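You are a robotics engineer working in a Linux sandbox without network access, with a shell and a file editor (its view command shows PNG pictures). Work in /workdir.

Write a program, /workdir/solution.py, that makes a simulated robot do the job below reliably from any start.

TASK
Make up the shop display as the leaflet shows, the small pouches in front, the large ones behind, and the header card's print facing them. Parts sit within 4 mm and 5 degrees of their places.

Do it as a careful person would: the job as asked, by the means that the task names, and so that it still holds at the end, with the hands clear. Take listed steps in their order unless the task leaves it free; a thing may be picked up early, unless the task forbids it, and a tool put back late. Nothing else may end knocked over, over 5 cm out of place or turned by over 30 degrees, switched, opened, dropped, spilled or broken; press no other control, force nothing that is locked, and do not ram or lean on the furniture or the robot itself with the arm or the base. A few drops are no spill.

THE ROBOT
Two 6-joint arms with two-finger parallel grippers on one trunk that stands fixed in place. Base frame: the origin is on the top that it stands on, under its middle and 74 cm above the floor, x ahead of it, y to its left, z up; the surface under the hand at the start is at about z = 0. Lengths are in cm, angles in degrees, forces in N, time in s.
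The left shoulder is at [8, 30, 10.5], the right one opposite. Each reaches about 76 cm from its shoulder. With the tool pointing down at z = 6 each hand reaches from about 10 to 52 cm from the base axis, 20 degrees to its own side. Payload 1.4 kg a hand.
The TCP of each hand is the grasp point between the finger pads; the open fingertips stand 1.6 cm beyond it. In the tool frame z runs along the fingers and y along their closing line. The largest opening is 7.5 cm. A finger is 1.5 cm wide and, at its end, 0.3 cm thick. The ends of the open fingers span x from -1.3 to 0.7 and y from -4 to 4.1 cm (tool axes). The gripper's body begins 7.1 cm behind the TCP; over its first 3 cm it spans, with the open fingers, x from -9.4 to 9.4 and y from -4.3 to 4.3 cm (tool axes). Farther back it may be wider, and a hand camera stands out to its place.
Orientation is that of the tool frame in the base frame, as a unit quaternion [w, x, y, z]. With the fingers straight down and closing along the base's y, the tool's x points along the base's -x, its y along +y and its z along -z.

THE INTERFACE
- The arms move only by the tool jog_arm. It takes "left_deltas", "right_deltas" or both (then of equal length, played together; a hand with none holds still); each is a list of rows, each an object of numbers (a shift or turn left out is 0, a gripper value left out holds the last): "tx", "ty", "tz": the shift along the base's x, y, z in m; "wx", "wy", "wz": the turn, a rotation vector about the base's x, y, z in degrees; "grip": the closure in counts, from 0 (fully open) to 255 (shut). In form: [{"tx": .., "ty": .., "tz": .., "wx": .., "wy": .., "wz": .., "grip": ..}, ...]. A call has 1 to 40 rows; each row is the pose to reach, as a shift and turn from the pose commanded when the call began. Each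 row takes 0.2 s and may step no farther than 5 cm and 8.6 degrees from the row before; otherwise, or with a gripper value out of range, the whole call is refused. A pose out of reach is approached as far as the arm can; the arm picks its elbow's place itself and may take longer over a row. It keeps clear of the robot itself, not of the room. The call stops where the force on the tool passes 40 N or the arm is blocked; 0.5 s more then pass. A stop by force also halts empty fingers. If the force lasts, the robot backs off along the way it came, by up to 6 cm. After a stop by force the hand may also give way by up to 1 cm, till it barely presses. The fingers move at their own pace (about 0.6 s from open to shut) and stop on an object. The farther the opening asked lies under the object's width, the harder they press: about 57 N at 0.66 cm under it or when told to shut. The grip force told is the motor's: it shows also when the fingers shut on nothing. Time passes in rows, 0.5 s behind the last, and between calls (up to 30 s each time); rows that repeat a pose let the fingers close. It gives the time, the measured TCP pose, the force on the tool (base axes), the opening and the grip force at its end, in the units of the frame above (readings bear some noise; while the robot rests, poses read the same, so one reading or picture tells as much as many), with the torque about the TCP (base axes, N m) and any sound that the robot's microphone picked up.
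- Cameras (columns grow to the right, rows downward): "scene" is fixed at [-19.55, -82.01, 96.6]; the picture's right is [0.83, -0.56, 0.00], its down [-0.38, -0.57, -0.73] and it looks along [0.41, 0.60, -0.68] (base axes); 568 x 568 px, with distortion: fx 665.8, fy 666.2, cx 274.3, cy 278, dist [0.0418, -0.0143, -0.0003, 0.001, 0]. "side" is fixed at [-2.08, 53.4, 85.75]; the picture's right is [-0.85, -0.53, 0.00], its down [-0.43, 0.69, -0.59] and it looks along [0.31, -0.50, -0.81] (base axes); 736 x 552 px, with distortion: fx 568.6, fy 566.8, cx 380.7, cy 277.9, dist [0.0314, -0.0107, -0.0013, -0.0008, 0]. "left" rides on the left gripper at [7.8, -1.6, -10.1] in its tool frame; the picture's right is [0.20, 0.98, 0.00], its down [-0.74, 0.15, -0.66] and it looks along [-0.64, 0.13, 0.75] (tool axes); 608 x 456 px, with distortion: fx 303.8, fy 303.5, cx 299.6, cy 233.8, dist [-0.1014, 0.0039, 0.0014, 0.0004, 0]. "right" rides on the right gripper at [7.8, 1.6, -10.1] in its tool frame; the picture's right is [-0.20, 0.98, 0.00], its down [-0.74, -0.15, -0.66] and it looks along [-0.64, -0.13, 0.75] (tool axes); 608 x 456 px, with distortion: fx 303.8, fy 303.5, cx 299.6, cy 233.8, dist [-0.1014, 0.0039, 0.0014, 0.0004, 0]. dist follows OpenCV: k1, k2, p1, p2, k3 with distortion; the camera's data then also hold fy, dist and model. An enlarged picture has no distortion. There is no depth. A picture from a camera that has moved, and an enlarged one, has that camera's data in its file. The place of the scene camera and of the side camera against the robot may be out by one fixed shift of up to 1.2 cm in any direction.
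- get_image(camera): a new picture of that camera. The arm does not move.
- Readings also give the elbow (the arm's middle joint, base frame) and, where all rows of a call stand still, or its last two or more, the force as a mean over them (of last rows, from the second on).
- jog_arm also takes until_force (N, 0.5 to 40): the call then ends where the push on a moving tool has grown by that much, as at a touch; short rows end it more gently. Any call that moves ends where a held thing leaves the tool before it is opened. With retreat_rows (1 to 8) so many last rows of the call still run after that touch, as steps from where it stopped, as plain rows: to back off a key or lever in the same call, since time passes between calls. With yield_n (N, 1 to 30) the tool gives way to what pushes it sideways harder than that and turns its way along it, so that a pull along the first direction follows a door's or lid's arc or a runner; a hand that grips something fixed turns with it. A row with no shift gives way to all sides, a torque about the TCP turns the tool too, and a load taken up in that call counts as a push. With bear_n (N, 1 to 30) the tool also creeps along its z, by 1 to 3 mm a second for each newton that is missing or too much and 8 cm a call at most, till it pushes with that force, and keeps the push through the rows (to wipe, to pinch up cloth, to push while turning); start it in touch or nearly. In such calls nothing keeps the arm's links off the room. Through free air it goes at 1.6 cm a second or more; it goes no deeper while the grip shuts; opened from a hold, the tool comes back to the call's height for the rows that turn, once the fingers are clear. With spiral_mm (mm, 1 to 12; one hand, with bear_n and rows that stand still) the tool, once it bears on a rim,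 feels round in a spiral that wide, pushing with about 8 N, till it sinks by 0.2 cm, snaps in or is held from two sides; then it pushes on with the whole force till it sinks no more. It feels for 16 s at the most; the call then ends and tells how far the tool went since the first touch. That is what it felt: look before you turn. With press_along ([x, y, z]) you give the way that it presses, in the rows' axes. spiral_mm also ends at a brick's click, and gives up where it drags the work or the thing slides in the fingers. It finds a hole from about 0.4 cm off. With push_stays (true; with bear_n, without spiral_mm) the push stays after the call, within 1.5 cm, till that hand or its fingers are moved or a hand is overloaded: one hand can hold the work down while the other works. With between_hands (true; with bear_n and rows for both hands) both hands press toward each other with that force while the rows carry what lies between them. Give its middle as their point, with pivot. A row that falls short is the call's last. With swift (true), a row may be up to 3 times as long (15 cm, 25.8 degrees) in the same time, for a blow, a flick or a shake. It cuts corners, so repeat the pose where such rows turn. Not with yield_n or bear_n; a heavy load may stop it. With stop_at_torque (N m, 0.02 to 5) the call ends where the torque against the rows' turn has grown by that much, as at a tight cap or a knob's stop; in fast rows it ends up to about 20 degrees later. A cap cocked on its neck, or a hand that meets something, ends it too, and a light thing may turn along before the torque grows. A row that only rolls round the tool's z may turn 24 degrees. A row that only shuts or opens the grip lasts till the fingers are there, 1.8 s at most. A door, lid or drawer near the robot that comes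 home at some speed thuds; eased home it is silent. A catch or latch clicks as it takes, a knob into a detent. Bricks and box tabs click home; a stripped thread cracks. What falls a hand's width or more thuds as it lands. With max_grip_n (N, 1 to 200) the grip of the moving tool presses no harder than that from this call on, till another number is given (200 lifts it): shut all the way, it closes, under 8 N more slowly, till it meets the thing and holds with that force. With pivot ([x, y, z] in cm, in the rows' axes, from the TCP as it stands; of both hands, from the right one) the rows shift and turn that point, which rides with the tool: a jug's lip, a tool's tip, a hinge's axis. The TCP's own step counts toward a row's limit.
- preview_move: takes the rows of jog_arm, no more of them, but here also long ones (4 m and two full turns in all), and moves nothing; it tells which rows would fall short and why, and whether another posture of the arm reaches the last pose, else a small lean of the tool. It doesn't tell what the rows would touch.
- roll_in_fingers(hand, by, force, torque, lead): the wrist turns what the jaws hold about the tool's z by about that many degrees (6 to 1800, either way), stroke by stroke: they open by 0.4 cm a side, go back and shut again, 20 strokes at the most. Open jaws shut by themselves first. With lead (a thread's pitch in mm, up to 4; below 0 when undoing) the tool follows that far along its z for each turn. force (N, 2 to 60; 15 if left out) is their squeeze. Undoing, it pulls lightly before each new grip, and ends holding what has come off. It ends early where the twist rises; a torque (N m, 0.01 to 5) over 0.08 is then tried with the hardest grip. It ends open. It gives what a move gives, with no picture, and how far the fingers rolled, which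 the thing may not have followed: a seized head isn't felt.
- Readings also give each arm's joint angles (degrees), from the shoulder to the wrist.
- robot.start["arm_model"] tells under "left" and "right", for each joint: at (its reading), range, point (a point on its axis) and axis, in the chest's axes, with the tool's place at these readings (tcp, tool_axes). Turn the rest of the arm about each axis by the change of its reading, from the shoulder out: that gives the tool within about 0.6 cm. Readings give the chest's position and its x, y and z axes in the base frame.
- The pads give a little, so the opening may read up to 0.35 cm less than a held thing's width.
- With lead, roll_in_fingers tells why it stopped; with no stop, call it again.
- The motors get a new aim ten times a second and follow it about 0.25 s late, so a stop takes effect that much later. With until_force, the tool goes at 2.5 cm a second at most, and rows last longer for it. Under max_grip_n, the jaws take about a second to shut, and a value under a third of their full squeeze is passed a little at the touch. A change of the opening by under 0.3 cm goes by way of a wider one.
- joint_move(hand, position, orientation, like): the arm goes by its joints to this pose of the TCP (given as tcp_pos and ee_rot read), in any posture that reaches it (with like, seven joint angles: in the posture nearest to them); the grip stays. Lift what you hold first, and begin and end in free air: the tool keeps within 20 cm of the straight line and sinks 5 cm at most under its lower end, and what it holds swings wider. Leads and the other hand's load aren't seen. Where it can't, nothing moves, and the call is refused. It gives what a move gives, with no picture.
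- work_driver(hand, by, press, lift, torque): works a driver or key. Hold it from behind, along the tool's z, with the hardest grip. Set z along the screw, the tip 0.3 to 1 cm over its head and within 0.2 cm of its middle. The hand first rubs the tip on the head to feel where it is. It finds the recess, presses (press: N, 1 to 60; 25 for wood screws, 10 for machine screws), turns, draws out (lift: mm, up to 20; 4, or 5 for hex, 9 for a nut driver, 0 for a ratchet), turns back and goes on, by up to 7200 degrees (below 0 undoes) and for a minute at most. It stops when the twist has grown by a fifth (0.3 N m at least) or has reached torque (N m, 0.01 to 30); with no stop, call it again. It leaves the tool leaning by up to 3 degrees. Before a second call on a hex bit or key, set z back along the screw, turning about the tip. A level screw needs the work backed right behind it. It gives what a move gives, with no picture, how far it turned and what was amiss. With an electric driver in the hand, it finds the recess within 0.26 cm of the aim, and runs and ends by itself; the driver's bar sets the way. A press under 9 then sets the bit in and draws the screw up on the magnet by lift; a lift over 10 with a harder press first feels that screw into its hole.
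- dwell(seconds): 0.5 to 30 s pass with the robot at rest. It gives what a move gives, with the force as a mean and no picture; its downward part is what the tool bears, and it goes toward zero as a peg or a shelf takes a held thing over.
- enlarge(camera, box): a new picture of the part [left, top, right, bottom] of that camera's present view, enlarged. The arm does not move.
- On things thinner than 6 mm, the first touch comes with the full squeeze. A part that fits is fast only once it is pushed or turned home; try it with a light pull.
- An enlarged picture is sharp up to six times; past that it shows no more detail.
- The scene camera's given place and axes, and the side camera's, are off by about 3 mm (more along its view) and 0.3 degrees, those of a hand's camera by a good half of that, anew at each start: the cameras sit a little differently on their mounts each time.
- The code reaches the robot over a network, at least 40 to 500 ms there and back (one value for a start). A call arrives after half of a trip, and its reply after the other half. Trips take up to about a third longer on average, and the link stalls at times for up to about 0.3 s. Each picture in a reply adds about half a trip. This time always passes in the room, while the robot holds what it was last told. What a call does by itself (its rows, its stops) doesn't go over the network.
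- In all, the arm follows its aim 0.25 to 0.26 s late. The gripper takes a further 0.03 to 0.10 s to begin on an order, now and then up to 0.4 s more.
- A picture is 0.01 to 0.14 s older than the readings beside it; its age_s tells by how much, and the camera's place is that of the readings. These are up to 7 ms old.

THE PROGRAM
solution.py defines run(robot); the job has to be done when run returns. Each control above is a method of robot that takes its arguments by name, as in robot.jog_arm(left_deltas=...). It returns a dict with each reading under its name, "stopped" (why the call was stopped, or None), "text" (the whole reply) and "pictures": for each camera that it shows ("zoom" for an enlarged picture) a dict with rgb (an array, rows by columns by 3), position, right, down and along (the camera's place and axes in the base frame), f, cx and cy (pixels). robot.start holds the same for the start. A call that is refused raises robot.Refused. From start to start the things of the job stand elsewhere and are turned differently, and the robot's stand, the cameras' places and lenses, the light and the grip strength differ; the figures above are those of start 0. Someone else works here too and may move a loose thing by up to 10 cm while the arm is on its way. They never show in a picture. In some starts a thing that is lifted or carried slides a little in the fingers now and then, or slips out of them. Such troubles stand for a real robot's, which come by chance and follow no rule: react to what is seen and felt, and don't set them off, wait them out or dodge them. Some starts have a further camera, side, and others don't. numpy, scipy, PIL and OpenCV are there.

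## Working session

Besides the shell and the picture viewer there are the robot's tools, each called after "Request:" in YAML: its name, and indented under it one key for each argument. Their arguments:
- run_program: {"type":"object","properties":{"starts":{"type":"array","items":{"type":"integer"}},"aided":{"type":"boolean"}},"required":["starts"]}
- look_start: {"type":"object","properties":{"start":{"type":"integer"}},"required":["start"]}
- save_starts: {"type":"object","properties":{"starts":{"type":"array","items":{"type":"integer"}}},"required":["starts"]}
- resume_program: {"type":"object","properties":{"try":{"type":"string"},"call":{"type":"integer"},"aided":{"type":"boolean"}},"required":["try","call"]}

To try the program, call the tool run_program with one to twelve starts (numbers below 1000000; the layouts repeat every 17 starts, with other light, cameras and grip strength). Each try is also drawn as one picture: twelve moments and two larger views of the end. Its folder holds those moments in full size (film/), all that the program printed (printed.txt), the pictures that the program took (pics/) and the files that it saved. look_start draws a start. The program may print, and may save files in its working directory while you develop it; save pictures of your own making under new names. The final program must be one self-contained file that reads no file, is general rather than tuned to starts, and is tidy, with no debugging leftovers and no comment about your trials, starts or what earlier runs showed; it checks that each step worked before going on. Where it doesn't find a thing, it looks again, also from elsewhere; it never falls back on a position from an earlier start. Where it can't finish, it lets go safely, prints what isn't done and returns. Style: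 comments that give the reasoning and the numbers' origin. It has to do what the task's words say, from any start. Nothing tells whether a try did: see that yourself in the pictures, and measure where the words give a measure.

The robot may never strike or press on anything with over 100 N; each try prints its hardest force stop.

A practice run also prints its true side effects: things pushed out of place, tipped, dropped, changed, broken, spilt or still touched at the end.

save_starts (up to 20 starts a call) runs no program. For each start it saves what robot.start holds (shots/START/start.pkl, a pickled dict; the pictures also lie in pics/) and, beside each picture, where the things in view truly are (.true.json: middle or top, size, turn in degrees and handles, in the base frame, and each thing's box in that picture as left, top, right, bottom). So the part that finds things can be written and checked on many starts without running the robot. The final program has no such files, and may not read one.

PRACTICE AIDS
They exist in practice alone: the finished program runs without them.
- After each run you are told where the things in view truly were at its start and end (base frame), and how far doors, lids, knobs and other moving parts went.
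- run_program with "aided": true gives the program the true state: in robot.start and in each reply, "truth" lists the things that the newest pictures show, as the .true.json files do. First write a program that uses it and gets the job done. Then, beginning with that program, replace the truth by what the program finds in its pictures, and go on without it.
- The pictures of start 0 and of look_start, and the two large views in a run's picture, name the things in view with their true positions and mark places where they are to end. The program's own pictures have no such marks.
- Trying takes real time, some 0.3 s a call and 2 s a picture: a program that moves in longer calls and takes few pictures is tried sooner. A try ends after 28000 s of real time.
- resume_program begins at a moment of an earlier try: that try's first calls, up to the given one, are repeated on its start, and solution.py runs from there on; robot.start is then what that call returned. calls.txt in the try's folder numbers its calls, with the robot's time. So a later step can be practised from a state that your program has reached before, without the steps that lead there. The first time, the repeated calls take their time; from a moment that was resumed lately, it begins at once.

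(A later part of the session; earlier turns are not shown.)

```bash
cd /workdir && cat src/a_base.py src/b_models.py src/c_vision.py
```

```text
"""Make up the shop display: dividers, pouches and header card, in the leaflet's order.

Lengths are in cm, angles in radians (DEG converts), poses are 4 x 4 matrices in the base frame.
"""
import itertools
from collections import namedtuple
from contextlib import suppress

import cv2
import numpy as np
from scipy.spatial import ConvexHull
from scipy.spatial.transform import Rotation

DEG = np.pi / 180
UP = np.array([0.0, 0.0, 1.0])
RNG = np.random.default_rng(0)


class Trouble(Exception):
    """A step didn't go as planned."""


class Surprise(Trouble):
    """Something isn't where it was thought to be, so the table has to be looked over again."""


class NoWay(Trouble):
    """No clear way was found for an arm; it hasn't moved."""


class GiveUp(Exception):
    """Trying again hasn't helped."""


# A picture that shows nothing useful can upset the arithmetic too; that is met like other troubles.
FAULTS = (Trouble, ValueError, LookupError, cv2.error)


# ---------------------------------------------------------------------------------- poses

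def rot(vector):
    return cv2.Rodrigues(np.asarray(vector, float))[0]


def rotvec(R):
    return Rotation.from_matrix(R[:3, :3]).as_rotvec()


def pose(R=None, p=(0, 0, 0)):
    T = np.eye(4)
    if R is not None:
        T[:3, :3] = R
    T[:3, 3] = p
    return T


def shift(x=0.0, y=0.0, z=0.0):
    return pose(p=(x, y, z))


def turn(axis, angle):
    """Turn about coordinate axis 0, 1 or 2; an array of angles gives a stack of poses."""
    c, s = np.cos(angle), np.sin(angle)
    T = np.zeros(np.shape(angle) + (4, 4))
    i, j = (axis + 1) % 3, (axis + 2) % 3
    T[..., axis, axis] = T[..., 3, 3] = 1
    T[..., i, i] = T[..., j, j] = c
    T[..., i, j], T[..., j, i] = -s, s
    return T


def shifts(points):
    """A stack of pure shifts."""
    T = np.tile(np.eye(4), np.shape(points)[:-1] + (1, 1))
    T[..., :3, 3] = points
    return T


def planar(x, y, yaw=0.0):
    return shift(x, y) @ turn(2, yaw)


def heading(T):
    return np.arctan2(T[1, 0], T[0, 0])


def flatten(T):
    return planar(T[0, 3], T[1, 3], heading(T))


def upright(T):
    """The pose with its lean about its own x axis taken out."""
    return T @ turn(0, -np.arcsin(T[2, 1]))


def slant(T):
    """Angle between the frame's z axis and the vertical."""
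    return np.arccos(np.clip(T[..., 2, 2], -1, 1))


def inv(T):
    return pose(T[:3, :3].T, -T[:3, :3].T @ T[:3, 3])


def apply(T, points):
    return np.asarray(points, float) @ T[:3, :3].T + T[:3, 3]


def twist(x, centre):
    """Shift by x[:3] and turn by the rotation vector x[3:] about centre."""
    R = rot(x[3:])
    return pose(R, centre + x[:3] - R @ centre)


def difference(A, B):
    """Shift and rotation vector that take pose A to pose B."""
    return np.r_[B[:3, 3] - A[:3, 3], rotvec(B[:3, :3] @ A[:3, :3].T)]


def between(A, B, step=1.0, angle=4 * DEG):
    """Poses on the straight way from A (left out) to B."""
    d = difference(A, B)
    n = int(max(norm(d[:3]) / step, norm(d[3:]) / angle)) + 1
    return [twist(d * i / n, A[:3, 3]) @ A for i in range(1, n + 1)]


def norm(v):
    return np.linalg.norm(v, axis=-1)


def unit(v):
    return v / (norm(v)[..., None] + 1e-12)


def spread(cm, degrees, frame=None):
    """Covariance of a twist from its standard deviations along and about the frame's axes."""
    root = np.diag(np.r_[np.broadcast_to(cm, 3), np.broadcast_to(degrees, 3) * DEG] + 1e-6)
    if frame is not None:
        root = np.kron(np.eye(2), frame[:3, :3]) @ root
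    return root @ root.T


# ----------------------------------------------------------------------------- kinematics
# Link lengths and ranges are those of robot.start["arm_model"]. The six angles here are base,
# shoulder, elbow, wrist pitch, wrist yaw and roll, with the same signs for both arms.

ARM_BASE = {"left": shift(6.0, 30.0, 10.5), "right": shift(6.0, -30.0, 10.5)}
LIMITS = np.array([[-148, 148], [-88, 118], [-88, 85], [-88, 88], [-88, 88], [-118, 118]]) * DEG
JOINT_AXIS = (2, 1, 1, 1, 2, 0)
SHOULDER, UPPER_ARM, FOREARM, WRIST = 2.0, 26.4, (24.5, 6.0), 7.4
JOINT_STEP = [shift(), shift(SHOULDER), shift(z=UPPER_ARM), shift(FOREARM[0], 0, FOREARM[1]),
              shift(WRIST), shift()]
TOOL_OFFSET = np.array([4.4, 0.0, 16.63])
TOOL_TURN = turn(1, np.pi / 2)


def links(base, q):
    """Frames of the six links and the tool, for one set of angles or a stack of them."""
    T, frames = base, []
    for i in range(6):
        T = T @ JOINT_STEP[i] @ turn(JOINT_AXIS[i], q[..., i])
        frames.append(T)
    return np.stack(frames + [T @ TOOL_TURN @ shift(*TOOL_OFFSET)], -3)


def forward(base, q):
    return links(base, q)[..., 6, :, :]


def inverse(base, T):
    """Angles (elbow up) that give the tool pose T, or a stack of them; NaN if out of reach."""
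    wrist = inv(base) @ T @ shift(*-TOOL_OFFSET) @ TOOL_TURN.T
    x, y, z = np.moveaxis(wrist[..., :3, 3], -1, 0)
    swing = np.arctan2(y, x)
    M = turn(2, -swing) @ wrist
    pitch, yaw = np.arctan2(-M[..., 2, 0], M[..., 0, 0]), np.arcsin(np.clip(M[..., 1, 0], -1, 1))
    N = turn(2, -yaw) @ turn(1, -pitch) @ M
    r, h = np.hypot(x, y) - SHOULDER - WRIST * np.cos(pitch), z + WRIST * np.sin(pitch)
    d, fore = np.hypot(r, h), np.hypot(*FOREARM)
    d = np.where((d > 3) & (d < UPPER_ARM + fore - 0.01), d, np.nan)
    shoulder = np.arctan2(r, h) - np.arccos((UPPER_ARM ** 2 + d * d - fore ** 2) / (2 * UPPER_ARM * d))
    slope = (np.arctan2(UPPER_ARM * np.cos(shoulder) - h, r - UPPER_ARM * np.sin(shoulder))
             + np.arctan2(FOREARM[1], FOREARM[0]))
    return np.stack([swing, shoulder, slope - shoulder, (pitch - slope + np.pi) % (2 * np.pi) - np.pi, yaw,
                     np.arctan2(N[..., 2, 1], N[..., 1, 1])], -1)


def pointing(yaw, tilt=0.0, lean=0.0):
    """Tool with the fingers down and its camera looking toward the heading yaw. tilt swings the
    fingertips toward that heading, lean along their closing line."""
    return turn(2, yaw) @ turn(1, -tilt) @ turn(0, lean) @ turn(1, np.pi)
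# ------------------------------------------------------------------- models of the things

TABLE, WOOD, WHITE, NAVY, BLUE, ORANGE, RED, GREEN, UNKNOWN, PAPER, ROOM, INK = range(12)
# How each surface differs from the grey table: log brightness, warmth, greenness (see tones).
LOOK = np.array([[0, 0, 0], [0, 0.27, 0.01], [0.3, 0.05, 0], [-0.7, -0.4, -0.05], [-0.4, -0.5, -0.14],
                 [-0.1, 0.52, -0.1], [-0.45, 0.55, -0.29], [-0.2, 0.14, 0.33], [0, 0, 0], [0.4, 0.03, 0]])


def prism(outline, axis, low, high, material=WOOD):
    """A convex outline (in the other two axes, in their order) drawn out along an axis, as
    eight bounding planes, a material and its edges."""
    n, flat = len(outline), [a for a in range(3) if a != axis]
    corners = np.zeros((2, n, 3))
    corners[:, :, flat] = outline
    corners[0, :, axis], corners[1, :, axis] = sorted((low, high))
    following = np.roll(corners, -1, 1)
    planes = np.tile([0.0, 0.0, 0.0, 1e3], (8, 1))
    normals = unit(np.cross(following[0] - corners[0], np.eye(3)[axis]))
    normals *= np.sign(((corners[0] - corners[0].mean(0)) * normals).sum(1))[:, None]
    planes[:n] = np.c_[normals, (normals * corners[0]).sum(1)]
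    planes[n, [axis, 3]], planes[n + 1, [axis, 3]] = (-1, -min(low, high)), (1, max(low, high))
    edges = np.concatenate([np.stack([corners, following], 2).reshape(-1, 2, 3), corners.swapaxes(0, 1)])
    return planes, material, edges


def block(x, y, z, material=WOOD):
    return prism([(x[0], y[0]), (x[1], y[0]), (x[1], y[1]), (x[0], y[1])], 2, *z, material)


class Solid:
    """A thing made of prisms. If its front is given, that is the material of its -y faces."""

    def __init__(self, parts, front=None):
        self.planes = np.array([part[0] for part in parts], np.float32)
        self.materials = np.array([part[1] for part in parts])
        self.edges = np.concatenate([part[2] for part in parts])
        self.low, self.high = self.edges.min((0, 1)), self.edges.max((0, 1))
        self.front = front

    def lines(self, eye):
        return self.edges

    def skin(self, step):
        """Rows of point, normal times area and material, spread over its bounding box."""
        rows = []
        for axis, side in itertools.product(range(3), (-1, 1)):
            count = np.maximum(np.rint((self.high - self.low) / step), 1)
            count[axis] = 1
            size = (self.high - self.low) / count
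            material = self.front if self.front is not None and (axis, side) == (1, -1) else self.materials[0]
            if np.delete(size, axis).min() > 2 * CARD:
                for index in np.ndindex(*count.astype(int)):
                    point = self.low + (np.add(index, 0.5) + side * np.eye(3)[axis] / 2) * size
                    rows.append([*point, *(side * np.eye(3)[axis] * size.prod() / size[axis]), material])
        return np.array(rows)

    def cast(self, eye, rays):
        """Distance (inf for a miss), material and normal where the rays first meet it."""
        normals = self.planes[..., :3].swapaxes(0, 1)
        slope = (normals.reshape(-1, 3) @ rays.T.astype(np.float32)).reshape(8, -1, len(rays))
        slope[np.abs(slope) < 1e-7] = 1e-7
        t = (self.planes[..., 3].T - normals @ eye.astype(np.float32))[..., None] / slope
        enter, leave = np.where(slope < 0, t, -1e9), np.where(slope > 0, t, 1e9).min(0)
        first = enter.max(0)
        first = np.where((first < leave) & (first > 0), first, np.inf)
        part, ray = first.argmin(0), np.arange(len(rays))
        normal, material = normals[enter[:, part, ray].argmax(0), part], self.materials[part]
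        if self.front is not None:
            material = np.where(normal[:, 1] < -0.9, self.front, material)
        return first[part, ray], material, normal


class Round:
    """A thing of stacked cones round z; the profile lists (z, radius, material from there up)."""

    def __init__(self, profile):
        self.z, self.r, self.materials = (np.array(column) for column in zip(*profile))
        self.slope = np.diff(self.r) / np.diff(self.z)
        self.low = np.array([-self.r.max(), -self.r.max(), self.z[0]])
        self.high = np.array([self.r.max(), self.r.max(), self.z[-1]])

    def lines(self, eye):
        """Its rings, and the two outlines of each cone as seen from the eye."""
        def at(i, angle):
            return np.stack(np.broadcast_arrays(self.r[i] * np.cos(angle), self.r[i] * np.sin(angle), self.z[i]), -1)

        rings = at(np.arange(len(self.z))[:, None], np.linspace(0, 2 * np.pi, 37))
        cone = np.arange(len(self.slope))
        cosine = (self.r[:-1] + self.slope * (eye[2] - self.z[:-1])) / np.hypot(eye[0], eye[1])
        cone = cone[np.abs(cosine) < 1]
        angles = np.arctan2(eye[1], eye[0]) + np.arccos(cosine[cone]) * np.array([[-1], [1]])
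        return np.concatenate([np.stack([rings[:, :-1], rings[:, 1:]], 2).reshape(-1, 2, 3),
                               np.stack([at(cone, angles), at(cone + 1, angles)], 2).reshape(-1, 2, 3)])

    def skin(self, step):
        rows = []
        for z0, z1, r0, r1, material in zip(self.z, self.z[1:], self.r, self.r[1:], self.materials):
            rings = max(round(np.hypot(z1 - z0, r1 - r0) / step), 1)
            for u in (np.arange(rings) + 0.5) / rings:
                z, r = z0 + u * (z1 - z0), r0 + u * (r1 - r0)
                count = max(round(2 * np.pi * r / step), 2)
                for angle in (np.arange(count) + len(rows) * 0.618) * 2 * np.pi / count:
                    out = np.array([np.cos(angle), np.sin(angle), 0])
                    normal = ((z1 - z0) * out + (r0 - r1) * UP) * 2 * np.pi * r / count / rings
                    rows.append([*(r * out + z * UP), *normal, material])
        return np.array(rows)

    def cast(self, eye, rays):
        k, r = self.slope[:, None], (self.r[:-1] + self.slope * (eye[2] - self.z[:-1]))[:, None]
        a = (rays[:, :2] ** 2).sum(1) - (k * rays[:, 2]) ** 2
        b = rays[:, :2] @ eye[:2] - r * k * rays[:, 2]
        with np.errstate(invalid="ignore", divide="ignore"):
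            t = (-b - np.sqrt(b * b - a * (eye[:2] @ eye[:2] - r * r))) / a
            z = eye[2] + t * rays[:, 2]
            t = np.where((z >= self.z[:-1, None]) & (z <= self.z[1:, None]) & (t > 0), t, np.inf)
        # Shading is too uneven on cloth to be foretold, so no normal is given.
        return t.min(0), self.materials[t.argmin(0)], np.zeros_like(rays)


# Sizes below were measured in close-up pictures.
# Tray frame: origin under its middle, x along it, +y toward the header's slot.
TRAY_X, TRAY_Y, TRAY_HEIGHT, WALL, FLOOR = 13.4, 10.45, 4.4, 0.6, 0.6
GUIDE_Y, CROSS_X, SLOT_Y = (-3.517, 2.817), (-6.4, 0.0, 6.4), 9.65
ROW_Y, COLUMN_X = (-6.7, -0.35, 6.0), (-9.6, -3.2, 3.2, 9.6)
CARD, DIVIDER_HEIGHT = 0.3, 3.8
# Rack frame: origin under its middle, x along the cards, +y toward the header card.
RACK_FLOOR, RACK_DEPTH, RACK_PITCH = 0.8, 1.5, 3.6
POUCH_RADIUS, POUCH_HEIGHTS = 2.2, (7.1, 8.9, 10.7)
COLOURS = {BLUE: "blue", ORANGE: "orange", RED: "red", GREEN: "green"}
LEAFLET_HALF, LEAFLET_LENGTH, LEAFLET_LEAN, LEAFLET_FOOT = 21.0, 30.3, 30 * DEG, 20.5


def make_tray():
    def lip(back, face, bottom):
        """Cross-section of a rib or wall with a lead-in chamfer on its face."""
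        return [(back, bottom), (face, bottom), (face, TRAY_HEIGHT - 0.45),
                (face - np.sign(face - back) * 0.23, TRAY_HEIGHT), (back, TRAY_HEIGHT)]

    x, y, z = TRAY_X - WALL, TRAY_Y - WALL, (0, TRAY_HEIGHT)
    parts = [block((-x, x), (-TRAY_Y, -y), z), block((-x, x), (-y, y), (0, FLOOR)),
             prism(lip(TRAY_Y, y, 0), 0, -x, x), prism(lip(SLOT_Y - 0.5, SLOT_Y - 0.2, FLOOR), 0, -x, x)]
    for end in (-1, 1):
        parts.append(block((end * x, end * TRAY_X), (-TRAY_Y, TRAY_Y), z))
        parts += [prism(lip(guide + side * 0.6, guide + side * 0.2, FLOOR), 0, end * x, end * (x - 0.6))
                  for guide in GUIDE_Y for side in (-1, 1)]
    parts.append(block((-x, x), (-TRAY_Y - 0.004, -TRAY_Y), (0.6, 3.9), WHITE))
    parts += [block((column - 2.9, column + 2.9), (-TRAY_Y - 0.008, -TRAY_Y), (1.05, 3.45), colour)
              for column, colour in zip(COLUMN_X, COLOURS)]
    return Solid(parts)


def make_divider(half, slots, slots_up, material):
    """Card frame: origin in the middle of the lower edge, x along it, z up."""
    top, root, mouth = DIVIDER_HEIGHT, DIVIDER_HEIGHT - 1.95, DIVIDER_HEIGHT - 0.44
    outlines, ends = [[(-half, 0), (half, 0), (half, root), (-half, root)]], [-half, *slots, half]
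    for a, b in zip(ends, ends[1:]):
        left = [(a, top), (a, root)] if a == -half else [(a + 0.4, top), (a + 0.19, mouth), (a + 0.19, root)]
        right = [(b, root), (b, top)] if b == half else [(b - 0.19, root), (b - 0.19, mouth), (b - 0.4, top)]
        outlines.append(left + right)
    return Solid([prism([(x, z if slots_up else top - z) for x, z in outline], 1, -CARD / 2, CARD / 2, material)
< truncated lines 352-381 >
...y stand in the rack; the tall header leans back by 3 degrees.
RACKED = [(card, shift(0, (i - 2.5) * RACK_PITCH, RACK_FLOOR) @ turn(0, -3 * DEG * (card is HEADER)))
          for i, card in enumerate([SHORT] * 3 + [LONG] * 2 + [HEADER])]


# The mast between the arms, as rods (end, end, radius).
MAST = [((0, 0, 0), (0, 0, 6), 5.5), ((1, 0, 9), (-15, 0, 54), 2.4), ((-15.5, 0, 55), (-17.5, 0, 62), 3.3)]


def cast(things, eye, rays):
    """Distance, material and normal of what each ray meets first among (solid, pose) pairs."""
    distance, material = np.full(len(rays), np.inf), np.full(len(rays), TABLE)
    normal = np.zeros_like(rays)
    for solid, T in things:
        origin, local = apply(inv(T), eye), rays @ T[:3, :3] + 1e-9
        t = (np.stack([solid.low - 0.01, solid.high + 0.01]) - origin)[:, None] / local
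        near = np.flatnonzero(t.min(0).max(1) < np.minimum(t.max(0).min(1), distance))
        if len(near):
            t, m, n = solid.cast(origin, local[near])
            nearer = t < distance[near]
            hit = near[nearer]
            distance[hit], material[hit], normal[hit] = t[nearer], m[nearer], n[nearer] @ T[:3, :3].T
    return distance, material, normal


def moved(M, things):
    return [(solid, M @ T) for solid, T in things]
# ------------------------------------------------------------- fitting models to pictures

TONE_WEIGHT = np.array([1.0, 2.0, 2.0])


def tones(rgb):
    """Log brightness, warmth and greenness; the 30 keeps dark grain from reading as colour."""
    total = rgb.sum(-1) + 30
    red, green, blue = rgb[..., 0], rgb[..., 1], rgb[..., 2]
    return np.stack([np.log(total), (red - blue) / total, (green - (red + blue) / 2) / total], -1)


def picture_pose(picture):
    u, _, vt = np.linalg.svd(np.array([picture["right"], picture["down"], picture["along"]], float).T)
    return pose(u @ vt, picture["position"])


class View:
    """A picture, its camera's pose T, and the pixels that the robot itself covers."""

    def __init__(self, picture, T=None):
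        self.rgb, self.lens, self.clutter = picture["rgb"], None, np.False_
        self.height, self.width = self.rgb.shape[:2]
        self.focal = np.array([picture["f"], picture.get("fy", picture["f"])], float)
        self.centre = np.array([picture["cx"], picture["cy"]], float)
        self.dist = np.array(picture.get("dist", np.zeros(5)), float)
        self.T = picture_pose(picture) if T is None else T
        self.smooth = cv2.GaussianBlur(self.rgb.astype(np.float32), (0, 0), 0.7)
        self.covered = np.zeros((self.height, self.width), np.uint8)

    @property
    def eye(self):
        return self.T[:3, 3]

    def project(self, points):
        """Pixels and depths."""
        Q = (points - self.eye) @ self.T[:3, :3]
        x, y = Q[..., 0] / np.maximum(Q[..., 2], 0.5), Q[..., 1] / np.maximum(Q[..., 2], 0.5)
        k1, k2, p1, p2, _ = self.dist
        r2 = np.minimum(x * x + y * y, 2.5)
        gain = 1 + k1 * r2 + k2 * r2 * r2
        bent = np.stack([x * gain + 2 * p1 * x * y + p2 * (r2 + 2 * x * x),
                         y * gain + 2 * p2 * x * y + p1 * (r2 + 2 * y * y)], -1)
        return bent * self.focal + self.centre, Q[..., 2]

    def slack(self, points):
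        """Pixels that an edge there may be out by: one, and 0.6 mm for the error of the models."""
        return np.hypot(1, 0.06 * self.focal[0] / np.maximum(norm(points - self.eye), 6))

    def rays(self, pixels):
        xy = cv2.undistortPoints(((pixels - self.centre) / self.focal).reshape(-1, 1, 2), np.eye(3), self.dist)
        return unit(np.c_[xy[:, 0], np.ones(len(xy))] @ self.T[:3, :3].T)

    def lookup(self, image, pixels):
        column = np.clip(np.rint(pixels[..., 0]), 0, self.width - 1).astype(int)
        return image[np.clip(np.rint(pixels[..., 1]), 0, self.height - 1).astype(int), column]

    def shows(self, points, border=4):
        """The points' pixels, and whether they are in the picture and not covered."""
        pixels, depth = self.project(points)
        inside = (pixels > border).all(-1) & (pixels < np.array([self.width, self.height]) - 1 - border).all(-1)
        return pixels, inside & (depth > 2) & (self.lookup(self.covered, pixels) == 0)

    def cover_spheres(self, centres, radii):
        around = np.linspace(0, 2 * np.pi, 12, endpoint=False)[:, None]
        for centre, radius in zip(centres, radii):
            sight = unit(centre - self.eye)
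            a = unit(np.cross(sight, self.T[:3, 1]))
            self.cover_hull(centre + radius * (np.cos(around) * a + np.sin(around) * np.cross(sight, a)))

    def cover_hull(self, points):
        pixels, depth = self.project(points)
        if depth.min() > 1:
            cv2.fillConvexPoly(self.covered, cv2.convexHull(np.rint(pixels).astype(np.int32)), 1)

    def cover_gripper(self, tool, opening, pad=0.2):
        """The camera's own fingers and body, as convex pieces with a margin for the mount."""
        # Finger sections: z, x from, x to, thickness.
        sections = [(1.6, -0.65, 0.65, 0.27), (-1.3, -3.0, 0.7, 0.65), (-6.8, -8.5, 0.7, 2.7), (-8.5, -10, 0.7, 2.7)]
        for side, pair in itertools.product((-1, 1), zip(sections, sections[1:])):
            self.cover_hull(apply(tool, [(x, side * (opening / 2 + y), z + pad) for z, a, b, thick in pair
                                         for x in (a - pad, b + pad) for y in (-pad, thick + pad)]))
        self.cover_hull(apply(tool, list(itertools.product((-6, 1), (-4.6, 4.6), (-6.2, -10.5)))))


class Edges:
    """Points along the visible edges of some things, each with the direction across it in the
    picture and the change of tone that is expected in that direction. Offsets across an edge are
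    counted in steps of its slack."""

    def __init__(self, view, targets, others=(), gap=5):
        lines = np.concatenate([apply(T, solid.lines(apply(inv(T), view.eye))) for solid, T in targets])
        along = lines[:, 1] - lines[:, 0]
        ends = view.project(lines)[0]
        length = (np.minimum(norm(ends[:, 1] - ends[:, 0]), norm(along) * view.focal[0] / 6)
                  / view.slack(lines.mean(1)))
        count = np.minimum(length / gap + (np.arange(len(lines)) * 0.618) % 1, 300).astype(int)
        line = np.repeat(np.arange(len(lines)), count)
        share = (np.arange(len(line)) - np.repeat(np.cumsum(count) - count, count) + 0.5) / count[line]
        points = lines[line, 0] + along[line] * share[:, None]
        keep = np.unique(np.rint(points / 0.03).astype(int) @ (1, 1 << 16, 1 << 32), return_index=True)[1]
        keep = keep[view.shows(points[keep])[1]]
        points, along = points[keep], unit(along[line[keep]])

        # An edge shows where the rays just to either side of it meet different surfaces.
        reach, sight = norm(points - view.eye), unit(points - view.eye)
        across = unit(np.cross(sight, along))
        (near_a, mat_a, normal_a), (near_b, mat_b, normal_b) = (
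            cast([*targets, *others], view.eye, unit(points + side * 0.012 * across - view.eye)) for side in (-1, 1))
        change = LOOK[mat_b] - LOOK[mat_a]
        # Faces that look up are lighter; wood is lighter or darker than the table by the light.
        change[:, 0] += 0.45 * (normal_b[:, 2] - normal_a[:, 2]) - 0.2 * (norm(normal_b) - norm(normal_a))
        change[(mat_a != mat_b) & (np.minimum(mat_a, mat_b) <= WOOD)
               & ~np.isin(np.maximum(mat_a, mat_b), (WHITE, NAVY, PAPER)), 0] = 0
        change *= TONE_WEIGHT
        with np.errstate(invalid="ignore"):
            # A hollow corner only darkens softly, so it can't be placed.
            hollow = ((np.abs(near_a - near_b) < 0.35) & (mat_a == mat_b)
                      & (((normal_b - normal_a) * across).sum(1) < 0))
        keep = ((np.abs(np.minimum(near_a, near_b) - reach) < 0.35) & ~hollow & (norm(change) > 0.15)
                & (mat_a != UNKNOWN) & (mat_b != UNKNOWN))
        self.view, self.points, self.change = view, points[keep], unit(change[keep])
        self.pixels = view.project(self.points)[0]
        self.along = unit(view.project(self.points + 0.02 * along[keep])[0] - self.pixels)
        sideways = view.project(self.points + 0.02 * across[keep])[0] - self.pixels
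        self.slack = view.slack(self.points)[:, None]
        self.across = unit(sideways - (sideways * self.along).sum(1)[:, None] * self.along) * self.slack

    def __len__(self):
        return len(self.points)

    def move(self, M):
        self.points = apply(M, self.points)
        self.pixels = self.view.project(self.points)[0]

    def jacobian(self, centre):
        """Steps across each edge for a unit of each part of a twist about centre."""
        return np.stack([((self.view.project(apply(twist(x, centre), self.points))[0] - self.pixels)
                          * self.across).sum(1) * 1e3 for x in 1e-3 * np.eye(6)], 1) / self.slack ** 2

    def profiles(self, reach, rows=slice(None)):
        """Offsets across the edges in half steps, and at each the change of tone in the expected
        direction and the plain contrast."""
        offsets, rgb = np.arange(-reach - 1, reach + 1.01, 0.5), 0
        for aside in (-1.5, 0, 1.5):
            at = ((self.pixels[rows] + aside * self.along[rows])[:, None]
                  + self.across[rows, None] * offsets[:, None]).astype(np.float32)
            rgb = rgb + cv2.remap(self.view.smooth, at, None, cv2.INTER_LINEAR, borderMode=cv2.BORDER_REPLICATE) / 3
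        tone = tones(rgb) * TONE_WEIGHT
        strength = ((tone[:, 4:] - tone[:, :-4]) * self.change[rows, None]).sum(2)
        strength *= self.view.lookup(self.view.covered, at[:, 2:-2]) == 0
        return offsets[2:-2], strength.astype(np.float32), norm(rgb[:, 3:-1] - rgb[:, 1:-3])

    def match(self, reach):
        """Offset of the best fitting edge in the picture within reach, and whether there is one."""
        offsets, strength, contrast = self.profiles(reach)
        peak = (strength >= cv2.dilate(strength, np.ones((1, 5)))) & (strength > 0.035)
        peak[:, [0, 1, -2, -1]] = False
        score = peak * np.minimum(strength, 0.2) * np.exp(-0.5 * (offsets / (0.6 * reach)) ** 2)
        row, k = np.arange(len(self)), np.clip(score.argmax(1), 3, len(offsets) - 4)
        k += contrast[row[:, None], k[:, None] + np.arange(-2, 3)].argmax(1) - 2
        a, b, c = (contrast[row, k + i] for i in (-1, 0, 1))
        return offsets[k] + 0.5 * np.clip((a - c) / np.minimum(2 * (a - 2 * b + c), -1e-6), -0.5, 0.5), score.max(1) > 0


def rough_twist(edge_sets, centre, covariance):
    """Search the prior for the twist that lays the most edge points on edges of the pictures:
    random tries, then ever finer ones round the best."""
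    root = np.linalg.cholesky(covariance)
    rows = slice(None, None, 1 + sum(map(len, edge_sets)) // 350)
    J = np.concatenate([edges.jacobian(centre)[rows] @ root for edges in edge_sets]).astype(np.float32)
    scatter = np.percentile(norm(J), 70)
    reach = int(np.clip(3 * scatter, 6, 120))
    strength = np.concatenate([edges.profiles(reach, rows)[1] for edges in edge_sets])
    peak = (strength > 0.042) & (strength >= cv2.dilate(strength, np.ones((1, 5))))
    index, width = np.arange(peak.shape[1]), peak.shape[1]
    before = index - np.maximum.accumulate(np.where(peak, index, -999), 1)
    after = np.minimum.accumulate(np.where(peak, index, 999)[:, ::-1], 1)[:, ::-1] - index
    to_peak = np.minimum(before, after) / 2
    tries, step, tolerance = np.vstack([np.zeros(6), RNG.normal(size=(4000, 6))]), 0.5, max(scatter / 4, 1.2)
    while True:
        table = np.exp(-0.5 * (to_peak / tolerance) ** 2)
        table -= table.mean(1, keepdims=True)
        table[:, [0, -1]] = 0
        column = np.clip(2 * (tries.astype(np.float32) @ J.T + reach) + 0.5, 0, width - 1).astype(int)
        score = table.ravel()[column + np.arange(len(J)) * width].mean(1) - 0.002 * (tries ** 2).sum(1)
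        best = tries[np.argsort(-score)[:60]]
        if tolerance <= 1.2 and step < 0.1:
            return root @ best[0]
        tolerance, step = max(tolerance * 0.75, 1.2), step * 0.72
        shape = np.linalg.cholesky(np.linalg.inv(2 * J.T @ J / len(J) / tolerance ** 2 + np.eye(6) / max(step, 0.15) ** 2))
        tries = np.vstack([best, np.repeat(best, 25, 0) + RNG.normal(size=(1500, 6)) @ shape.T])


class Fit:
    """The rigid move M of the targets that lays their edges on those in the views, given a prior
    covariance about centre. count edge points agree to a step; share is their part of all, and
    worst their part of those that tell the level direction which fits least."""

    def __init__(self, views, targets, others, centre, covariance, search=True):
        def sample(x):
            sets = [Edges(view, moved(twist(x, centre), targets), others) for view in views]
            return [edges for edges in sets if len(edges) > 3]

        self.M, self.centre, self.information = np.eye(4), centre, np.zeros((6, 6))
        self.covariance, self.count, self.share, self.worst, self.expected = covariance, 0, 0.0, 0.0, 0
        x, prior = np.zeros(6), np.linalg.inv(covariance)
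        edge_sets = sample(x)
        if search and edge_sets:
            x = rough_twist(edge_sets, centre, covariance)
            edge_sets = sample(x)
        for reach in (6, 5, 4, 3, 3):
            if reach == 4:
                edge_sets = sample(x)
            if not edge_sets:
                return
            offsets, found = (np.concatenate(part) for part in zip(*[edges.match(reach) for edges in edge_sets]))
            J = np.concatenate([edges.jacobian(centre + x[:3]) for edges in edge_sets])
            dx = np.zeros(6)
            for _ in range(6):
                # Neighbouring points err alike, so each counts as if it were good to 2.5 steps.
                weight = found / (1 + ((offsets - J @ dx) / (0.25 * reach)) ** 2) ** 2 / 6
                information = J.T @ (J * weight[:, None])
                dx = np.linalg.solve(information + prior, J.T @ (weight * offsets) - prior @ x)
            for edges in edge_sets:
                edges.move(twist(dx, centre + x[:3]))
            x = np.r_[x[:3] + dx[:3], rotvec(rot(dx[3:]) @ rot(x[3:]))]
        self.x, self.M, self.information = x, twist(x, centre), information
        self.covariance = np.linalg.inv(information + prior)
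        agree = found & (np.abs(offsets - J @ dx) < 1)
        self.expected, self.count, self.share = len(found), int(agree.sum()), agree.mean()
        J = unit(J[:, :2])
        self.worst = np.linalg.eigvals(np.linalg.solve(J.T @ J + 4 * np.eye(2), J[agree].T @ J[agree] + 2 * np.eye(2))).real.min()

    @property
    def good(self):
        """Fits that hold have shares of 0.55 to 0.95, those that miss mostly under 0.45."""
        return self.share > 0.5 and self.count > 20

    @property
    def firm(self):
        """A box that has slid along its sides still fits half of its edges."""
        return self.good and self.worst > 0.4
```

```bash
cd /workdir && sed -n 158,195p src/b_models.py; cat src/d_find.py
```

```text
        right = [(b, root), (b, top)] if b == half else [(b - 0.19, root), (b - 0.19, mouth), (b - 0.4, top)]
        outlines.append(left + right)
    return Solid([prism([(x, z if slots_up else top - z) for x, z in outline], 1, -CARD / 2, CARD / 2, material)
                  for outline in outlines])


def make_rack():
    parts = [block((-7.4, 7.4), (-10.2, 10.2), (0, RACK_FLOOR))]
    for y, end, side in itertools.product((np.arange(6) - 2.5) * RACK_PITCH, (-1, 1), (-1, 1)):
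        parts.append(block((end * 4.7, end * 6.8), (y + side * 0.2, y + side * 0.8), (RACK_FLOOR, RACK_FLOOR + RACK_DEPTH)))
    return Solid(parts)


def make_pouch(height, colour):
    """Pouch frame: origin in the middle of its foot, z up. The white band and the gathered top
    are alike in all sizes."""
    top = [(4.14, 2.19, WHITE), (1.86, POUCH_RADIUS, colour), (1.35, 2.1, colour), (1.0, 1.84, colour),
           (0.55, 0.85, colour), (0.01, 0.9, colour), (0, 0, colour)]
    return Round([(0, 0, colour), (0.01, 1.86, colour), (0.3, 2.17, colour)]
                 + [(height - below, radius, material) for below, radius, material in top])


def make_leaflet():
    """Leaflet frame: origin under the middle of its lower edge, x away from the reader."""
    x, z = LEAFLET_LENGTH * np.sin(LEAFLET_LEAN), LEAFLET_LENGTH * np.cos(LEAFLET_LEAN)
    return Solid([prism([(-0.3, 0.1), (0.1, 0), (x + 0.1, z), (x - 0.3, z + 0.1)], 1, -LEAFLET_HALF, LEAFLET_HALF, PAPER)])


TRAY, RACK, LEAFLET = make_tray(), make_rack(), make_leaflet()
LONG = make_divider(12.7, CROSS_X, True, WOOD)
SHORT = make_divider(9.4, (-3.167, 3.167), False, WHITE)
HEADER = Solid([block((-12.6, 12.6), (-CARD / 2, CARD / 2), (0, 16.5))], front=NAVY)
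# The cards as they stand in the rack; the tall header leans back by 3 degrees.
RACKED = [(card, shift(0, (i - 2.5) * RACK_PITCH, RACK_FLOOR) @ turn(0, -3 * DEG * (card is HEADER)))
          for i, card in enumerate([SHORT] * 3 + [LONG] * 2 + [HEADER])]


# The mast between the arms, as rods (end, end, radius).
# --------------------------------------------------------- searching the whole table top

def likelihoods():
    """Log chance of each colour class in a picture (columns) for each true material (rows)."""
    table = np.full((INK + 1, UNKNOWN + 1), 0.015)
    for material, chances in {
            TABLE: {TABLE: 0.7, WHITE: 0.17, WOOD: 0.04}, ROOM: {TABLE: 0.25, WHITE: 0.6, WOOD: 0.15},
            WOOD: {WOOD: 0.8, TABLE: 0.06, WHITE: 0.03}, WHITE: {WHITE: 0.4, TABLE: 0.5, WOOD: 0.06},
            PAPER: {WHITE: 0.75, TABLE: 0.12, WOOD: 0.1}, INK: {WOOD: 0.75, WHITE: 0.15, TABLE: 0.1},
            NAVY: {NAVY: 0.5, BLUE: 0.3, TABLE: 0.08, WHITE: 0.06},
            **{c: {c: 0.85, TABLE: 0.04, WHITE: 0.02, WOOD: 0.02} for c in COLOURS}}.items():
        table[material, list(chances)] = list(chances.values())
    table[BLUE, NAVY], table[:, UNKNOWN] = 0.1, 1
    return np.log(table).astype(np.float32)


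LIKELIHOOD = likelihoods()
TABLE_TOP = np.array([(x, y, 0.0) for x in range(4, 62, 2) for y in range(-50, 62, 2)])


def balanced(view):
    """Hue, saturation and value, after the grey table has given the white balance."""
    pixels, shown = view.shows(TABLE_TOP)
    samples = view.lookup(view.smooth, pixels[shown]) if shown.sum() > 40 else view.smooth[::8, ::8].reshape(-1, 3)
    saturation = 1 - samples.min(1) / (samples.max(1) + 1)
    samples = samples[saturation <= max(min(np.percentile(saturation, 60), 0.22), np.percentile(saturation, 10))]
    grey = np.median(samples[samples.sum(1) >= np.percentile(samples.sum(1), 20)], 0)
    return cv2.split(cv2.cvtColor(view.smooth / grey.astype(np.float32), cv2.COLOR_RGB2HSV))


def colour_classes(view):
    """Each pixel's material by its hue."""
    hue, saturation, value = balanced(view)
    hue = (hue + 30) % 360 - 30
    seen = np.where(value > 1.2, WHITE, TABLE).astype(np.uint8)
    for material, low, high, least in ((WOOD, 20, 48, 0.26), (ORANGE, 7, 23, 0.55), (RED, -15, 7, 0.45),
                                       (GREEN, 70, 130, 0.4), (NAVY, 210, 250, 0.27), (BLUE, 215, 250, 0.62)):
        seen[(hue > low) & (hue <= high) & (saturation > least) & (value > 0.12)] = material
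    return seen


def print_classes(view):
    """WHITE for paper and wall alike, WOOD for anything printed on white."""
    _, saturation, value = balanced(view)
    size = int(view.focal[0] * 10 / norm(view.eye - (55, 15, 10))) | 1
    lightness = cv2.blur(value * (1 - saturation), (size // 10 | 1,) * 2)
    paper = cv2.morphologyEx(lightness, cv2.MORPH_CLOSE, np.ones((size, size), np.uint8))
    return np.where(paper < 1.05, TABLE, np.where(lightness < 0.8 * paper, WOOD, WHITE)).astype(np.uint8)


def skin_of(things, step):
    rows = [(solid.skin(step), T) for solid, T in things]
    return np.vstack([np.c_[apply(T, skin[:, :3]), skin[:, 3:6] @ T[:3, :3].T, skin[:, 6]] for skin, T in rows])


def grid(x, y, step):
    return np.array([(a, b, 0.0) for a in np.arange(x[0], x[1] + 1e-6, step) for b in np.arange(y[0], y[1] + 1e-6, step)])


def around(p, half, step):
    return grid((p[0] - half, p[0] + half), (p[1] - half, p[1] + half), step)


def in_front(things, eye, points):
    """Which of the points have none of the things between them and the eye."""
    return cast(things, eye, unit(points - eye))[0] > norm(points - eye) - 0.5


class Survey:
    """Tells how much better the pictures' colours are explained with a thing at some place than
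    without it: the gain in log chance, summed over its visible surface in square cm."""

    CELL = 3

    def __init__(self, views, classify=colour_classes):
        self.views, self.seen = views, [classify(view) for view in views]
        for view, seen in zip(views, self.seen):
            seen[view.covered > 0] = seen[[0, -1]] = seen[:, [0, -1]] = UNKNOWN
        self.rays = [view.rays(np.mgrid[:view.height:self.CELL, :view.width:self.CELL].reshape(2, -1).T[:, ::-1]
                               + (self.CELL - 1) / 2) for view in views]

    def layer(self, things):
        """Distance and material of the things on a coarse raster of each picture."""
        return [cast(things, view.eye, rays)[:2] for view, rays in zip(self.views, self.rays)]

    @staticmethod
    def merge(layers):
        merged = []
        for stack in zip(*layers):
            distance, material = (np.array(part) for part in zip(*stack))
            merged.append((distance.min(0), np.take_along_axis(material, distance.argmin(0)[None], 0)[0]))
        return merged

    def contradictions(self, things):
        """Raster cells of each picture with a colour missing or a pouch's colour in excess; two
        cells, about a centimetre, are allowed for."""
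        def near(image, *materials):
            return cv2.dilate(np.isin(image, materials).astype(np.uint8), np.ones((5, 5))) > 0

        for seen, (_, material) in zip(self.seen, self.layer(things)):
            seen = seen[::self.CELL, ::self.CELL]
            material = material.reshape(seen.shape)
            odd = (material == WOOD) & ~near(seen, WOOD, ORANGE, UNKNOWN)
            for colour in COLOURS:
                alike = {BLUE: NAVY, ORANGE: WOOD}.get(colour, colour)
                odd |= (material == colour) & ~near(seen, colour, alike, UNKNOWN)
                odd |= (seen == colour) & ~near(material, colour, alike, PAPER)
            yield cv2.morphologyEx(odd.astype(np.uint8), cv2.MORPH_OPEN, np.ones((2, 2))) > 0

    def probe(self, skin, places, things=()):
        """For a skin shifted to each of the places: what every picture shows at its points. What the
        things in the skin hide of it is worked out once for each 20 cm square of places."""
        probes, squares = [], np.unique((places - places.min(0)) // 20 @ (1, 100, 0), return_inverse=True)[1]
        for view, seen in zip(self.views, self.seen):
            points = (places[:, None] + skin[:, :3]).astype(np.float32)
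            to_eye = view.eye.astype(np.float32) - points
            distance = np.sqrt(np.einsum("ijk,ijk->ij", to_eye, to_eye))
            area = np.einsum("ijk,jk->ij", to_eye, skin[:, 3:6].astype(np.float32)) / distance
            for square in range(squares.max() + 1 if things else 0):
                area[squares == square] *= in_front(things, view.eye - places[squares == square].mean(0), skin[:, :3])
            place, point = np.nonzero(area > 0)
            pixels, depth = view.project(points[place, point])
            column, row = np.clip(pixels + 0.5, 0, (view.width - 1, view.height - 1)).astype(np.int32).T
            shown = (depth > 3) & (seen[row, column] != UNKNOWN)
            place, point, column, row = place[shown], point[shown], column[shown], row[shown]
            probes.append((place.astype(np.int32), point.astype(np.int16), seen[row, column],
                           row // self.CELL * -(-view.width // self.CELL) + column // self.CELL,
                           distance[place, point], area[place, point]))
        return probes, len(places)

    def gains(self, probe, materials, backdrop):
        probes, count = probe
        total, materials = np.zeros(count), materials.astype(int)
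        for (place, point, seen, cell, distance, area), (far, behind) in zip(probes, backdrop):
            gain = LIKELIHOOD[materials[point], seen] - LIKELIHOOD[behind[cell], seen]
            total += np.bincount(place, gain * area * (distance < far[cell] + 0.3), count)
        return total

    def best_poses(self, skin, places, turns, backdrop, count, step, things=()):
        """The best few distinct (gain, pose) among the places and turns, each refined."""
        def scores(T, spots):
            turned = np.c_[apply(T, skin[:, :3]), skin[:, 3:6] @ T[:3, :3].T]
            return self.gains(self.probe(turned, spots, moved(T, things)), skin[:, 6], backdrop)

        table, found = np.array([scores(T, places) for T in turns]), []
        for _ in range(count):
            k, i = np.unravel_index(table.argmax(), table.shape)
            alike = [norm(rotvec(T @ inv(turns[k]))) < 25 * DEG for T in turns]
            table[np.ix_(alike, norm(places - places[i]) < 2.6 * step)] = -np.inf
            T, place = turns[k], places[i]
            for scale in (1, 0.4):
                spots = around(place, step * scale, step * scale / 2)
                options = [turn(2, angle * scale * DEG) @ T for angle in (-6, -3, 0, 3, 6)]
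                local = np.array([scores(option, spots) for option in options])
                k, i = np.unravel_index(local.argmax(), local.shape)
                T, place = options[k], spots[i]
            found.append((local.max(), shift(*place) @ T))
        return sorted(found, key=lambda entry: -entry[0])


def yaws(low, high, step):
    return turn(2, np.arange(low, high, step) * DEG)


def best_fitting(views, poses, things, others, covariance):
    """Of several rough poses of the things, the one whose edges fit best, with the count and
    share of fitting edge points. Each picture is fitted alone, as each camera errs its own way."""
    results = []
    for T in poses:
        fits = [Fit([view], moved(T, things), others, T[:3, 3], covariance) for view in views]
        best = max(fits, key=lambda fit: 2 * fit.count - fit.expected)
        # With the camera's error, the thing seems above or below the table: follow the line of sight.
        seen, eye = best.M @ T, views[fits.index(best)].eye
        seen[:3, 3] -= (seen[:3, 3] - eye) * seen[2, 3] / (seen[2, 3] - eye[2])
        results.append((sum(max(2.5 * fit.count - fit.expected, 0) for fit in fits), flatten(seen), best))
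    return max(results, key=lambda result: result[0])[1:]


ROUGH = spread((1.2, 1.2, 1), (0.5, 0.5, 3))


def find_tray(survey, backdrop, places, contents, others, guesses):
    """The tray's outline doesn't tell front from back; the edges of its labels and slot do."""
    rough = survey.best_poses(skin_of(contents, 3), places, yaws(0, 180 if len(contents) == 1 else 360, 12), backdrop, 4, 2, contents)
    poses = [T @ turn(2, flip) for gain, T in rough if gain >= min(0.5 * rough[0][0], rough[0][0]) for flip in (0, np.pi)]
    return best_fitting(survey.views, guesses + poses, contents, others, ROUGH)


def find_rack(survey, backdrop, places, contents, others, guesses):
    rough = survey.best_poses(skin_of(contents, 3), places, yaws(0, 360, 12), backdrop, 4, 2, contents)
    return best_fitting(survey.views, guesses + [T for _, T in rough], contents, others, ROUGH)


def find_leaflet(views, places, others):
    """The wall is as white as the sheet, so it is told by where its title and pictures are."""
    pictures = ([(10, 28.9, 10, 1), (10, 5.2, 3.2, 3.2), (-10, 5, 4.4, 3.4)] + [(y, 22.1, 3.9, 2.3) for y in (15, 5, -5, -15)]
                + [(15, 13.3, 3.9, 2.3), (5, 13.2, 2.8, 2.5), (-5, 13.3, 2.4, 2.5)])
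    lean = turn(1, LEAFLET_LEAN)
    rows = [[*apply(lean, (-0.3, y, z)), *apply(lean, (-4, 0, 0)),
             INK if any(abs(y - a) < wide and abs(z - b) < high for a, b, wide, high in pictures) else PAPER]
            for y in np.arange(-19, 20, 2) for z in np.arange(1, 30, 2)]
    survey = Survey(views, print_classes)
    backdrop = [(distance, np.full_like(material, ROOM)) for distance, material in survey.layer(others)]
    return survey.best_poses(np.array(rows), places, yaws(-70, 71, 10), backdrop, 5, 2.5)[0]


def find_pouches(survey, backdrop, places, solids):
    """Gain and place of each standing pouch. They hide one another, so each in turn is put at its
    best place among the others, and pouches of one colour are tried in each other's places."""
    skins = [solid.skin(1.3) for solid in solids]
    probes = {}
    for solid, skin in zip(solids, skins):
        if solid.high[2] not in probes:
            probes[solid.high[2]] = survey.probe(skin, places)
    spot, layers, gain = {}, {}, {}

    def best(i, leave_out, near=None):
        rest = [j for j in spot if j not in leave_out]
        behind = survey.merge([backdrop] + [layers[j] for j in rest])

        def pick(spots, probe):
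            gains = survey.gains(probe, skins[i][:, 6], behind)
            for j in rest:
                gains[norm(spots - spot[j]) < 2 * POUCH_RADIUS - 0.6] = -np.inf
            return gains.max(), spots[gains.argmax()]

        if near is None:
            near = pick(places, probes[solids[i].high[2]])[1]
        spots = around(near, 1.8, 0.3)
        return pick(spots, survey.probe(skins[i], spots))

    def put(i, found):
        gain[i], spot[i] = found
        layers[i] = survey.layer([(solids[i], shift(*spot[i]))])

    order = sorted(range(len(solids)), key=lambda i: -solids[i].high[2])
    for _ in range(4):
        before = dict(spot)
        for i in order:
            put(i, best(i, [i]))
        for i, j in itertools.combinations(order, 2):
            if solids[i].materials[0] == solids[j].materials[0]:
                kept, swapped = ([best(i, [i, j], spot[a]), best(j, [i, j], spot[b])] for a, b in ((i, j), (j, i)))
                if swapped[0][0] + swapped[1][0] > kept[0][0] + kept[1][0]:
                    put(i, swapped[0])
                    put(j, swapped[1])
        if before and all(norm(before[i] - spot[i]) < 0.7 for i in order):
            break
    return [(gain[i], spot[i]) for i in range(len(solids))]
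```

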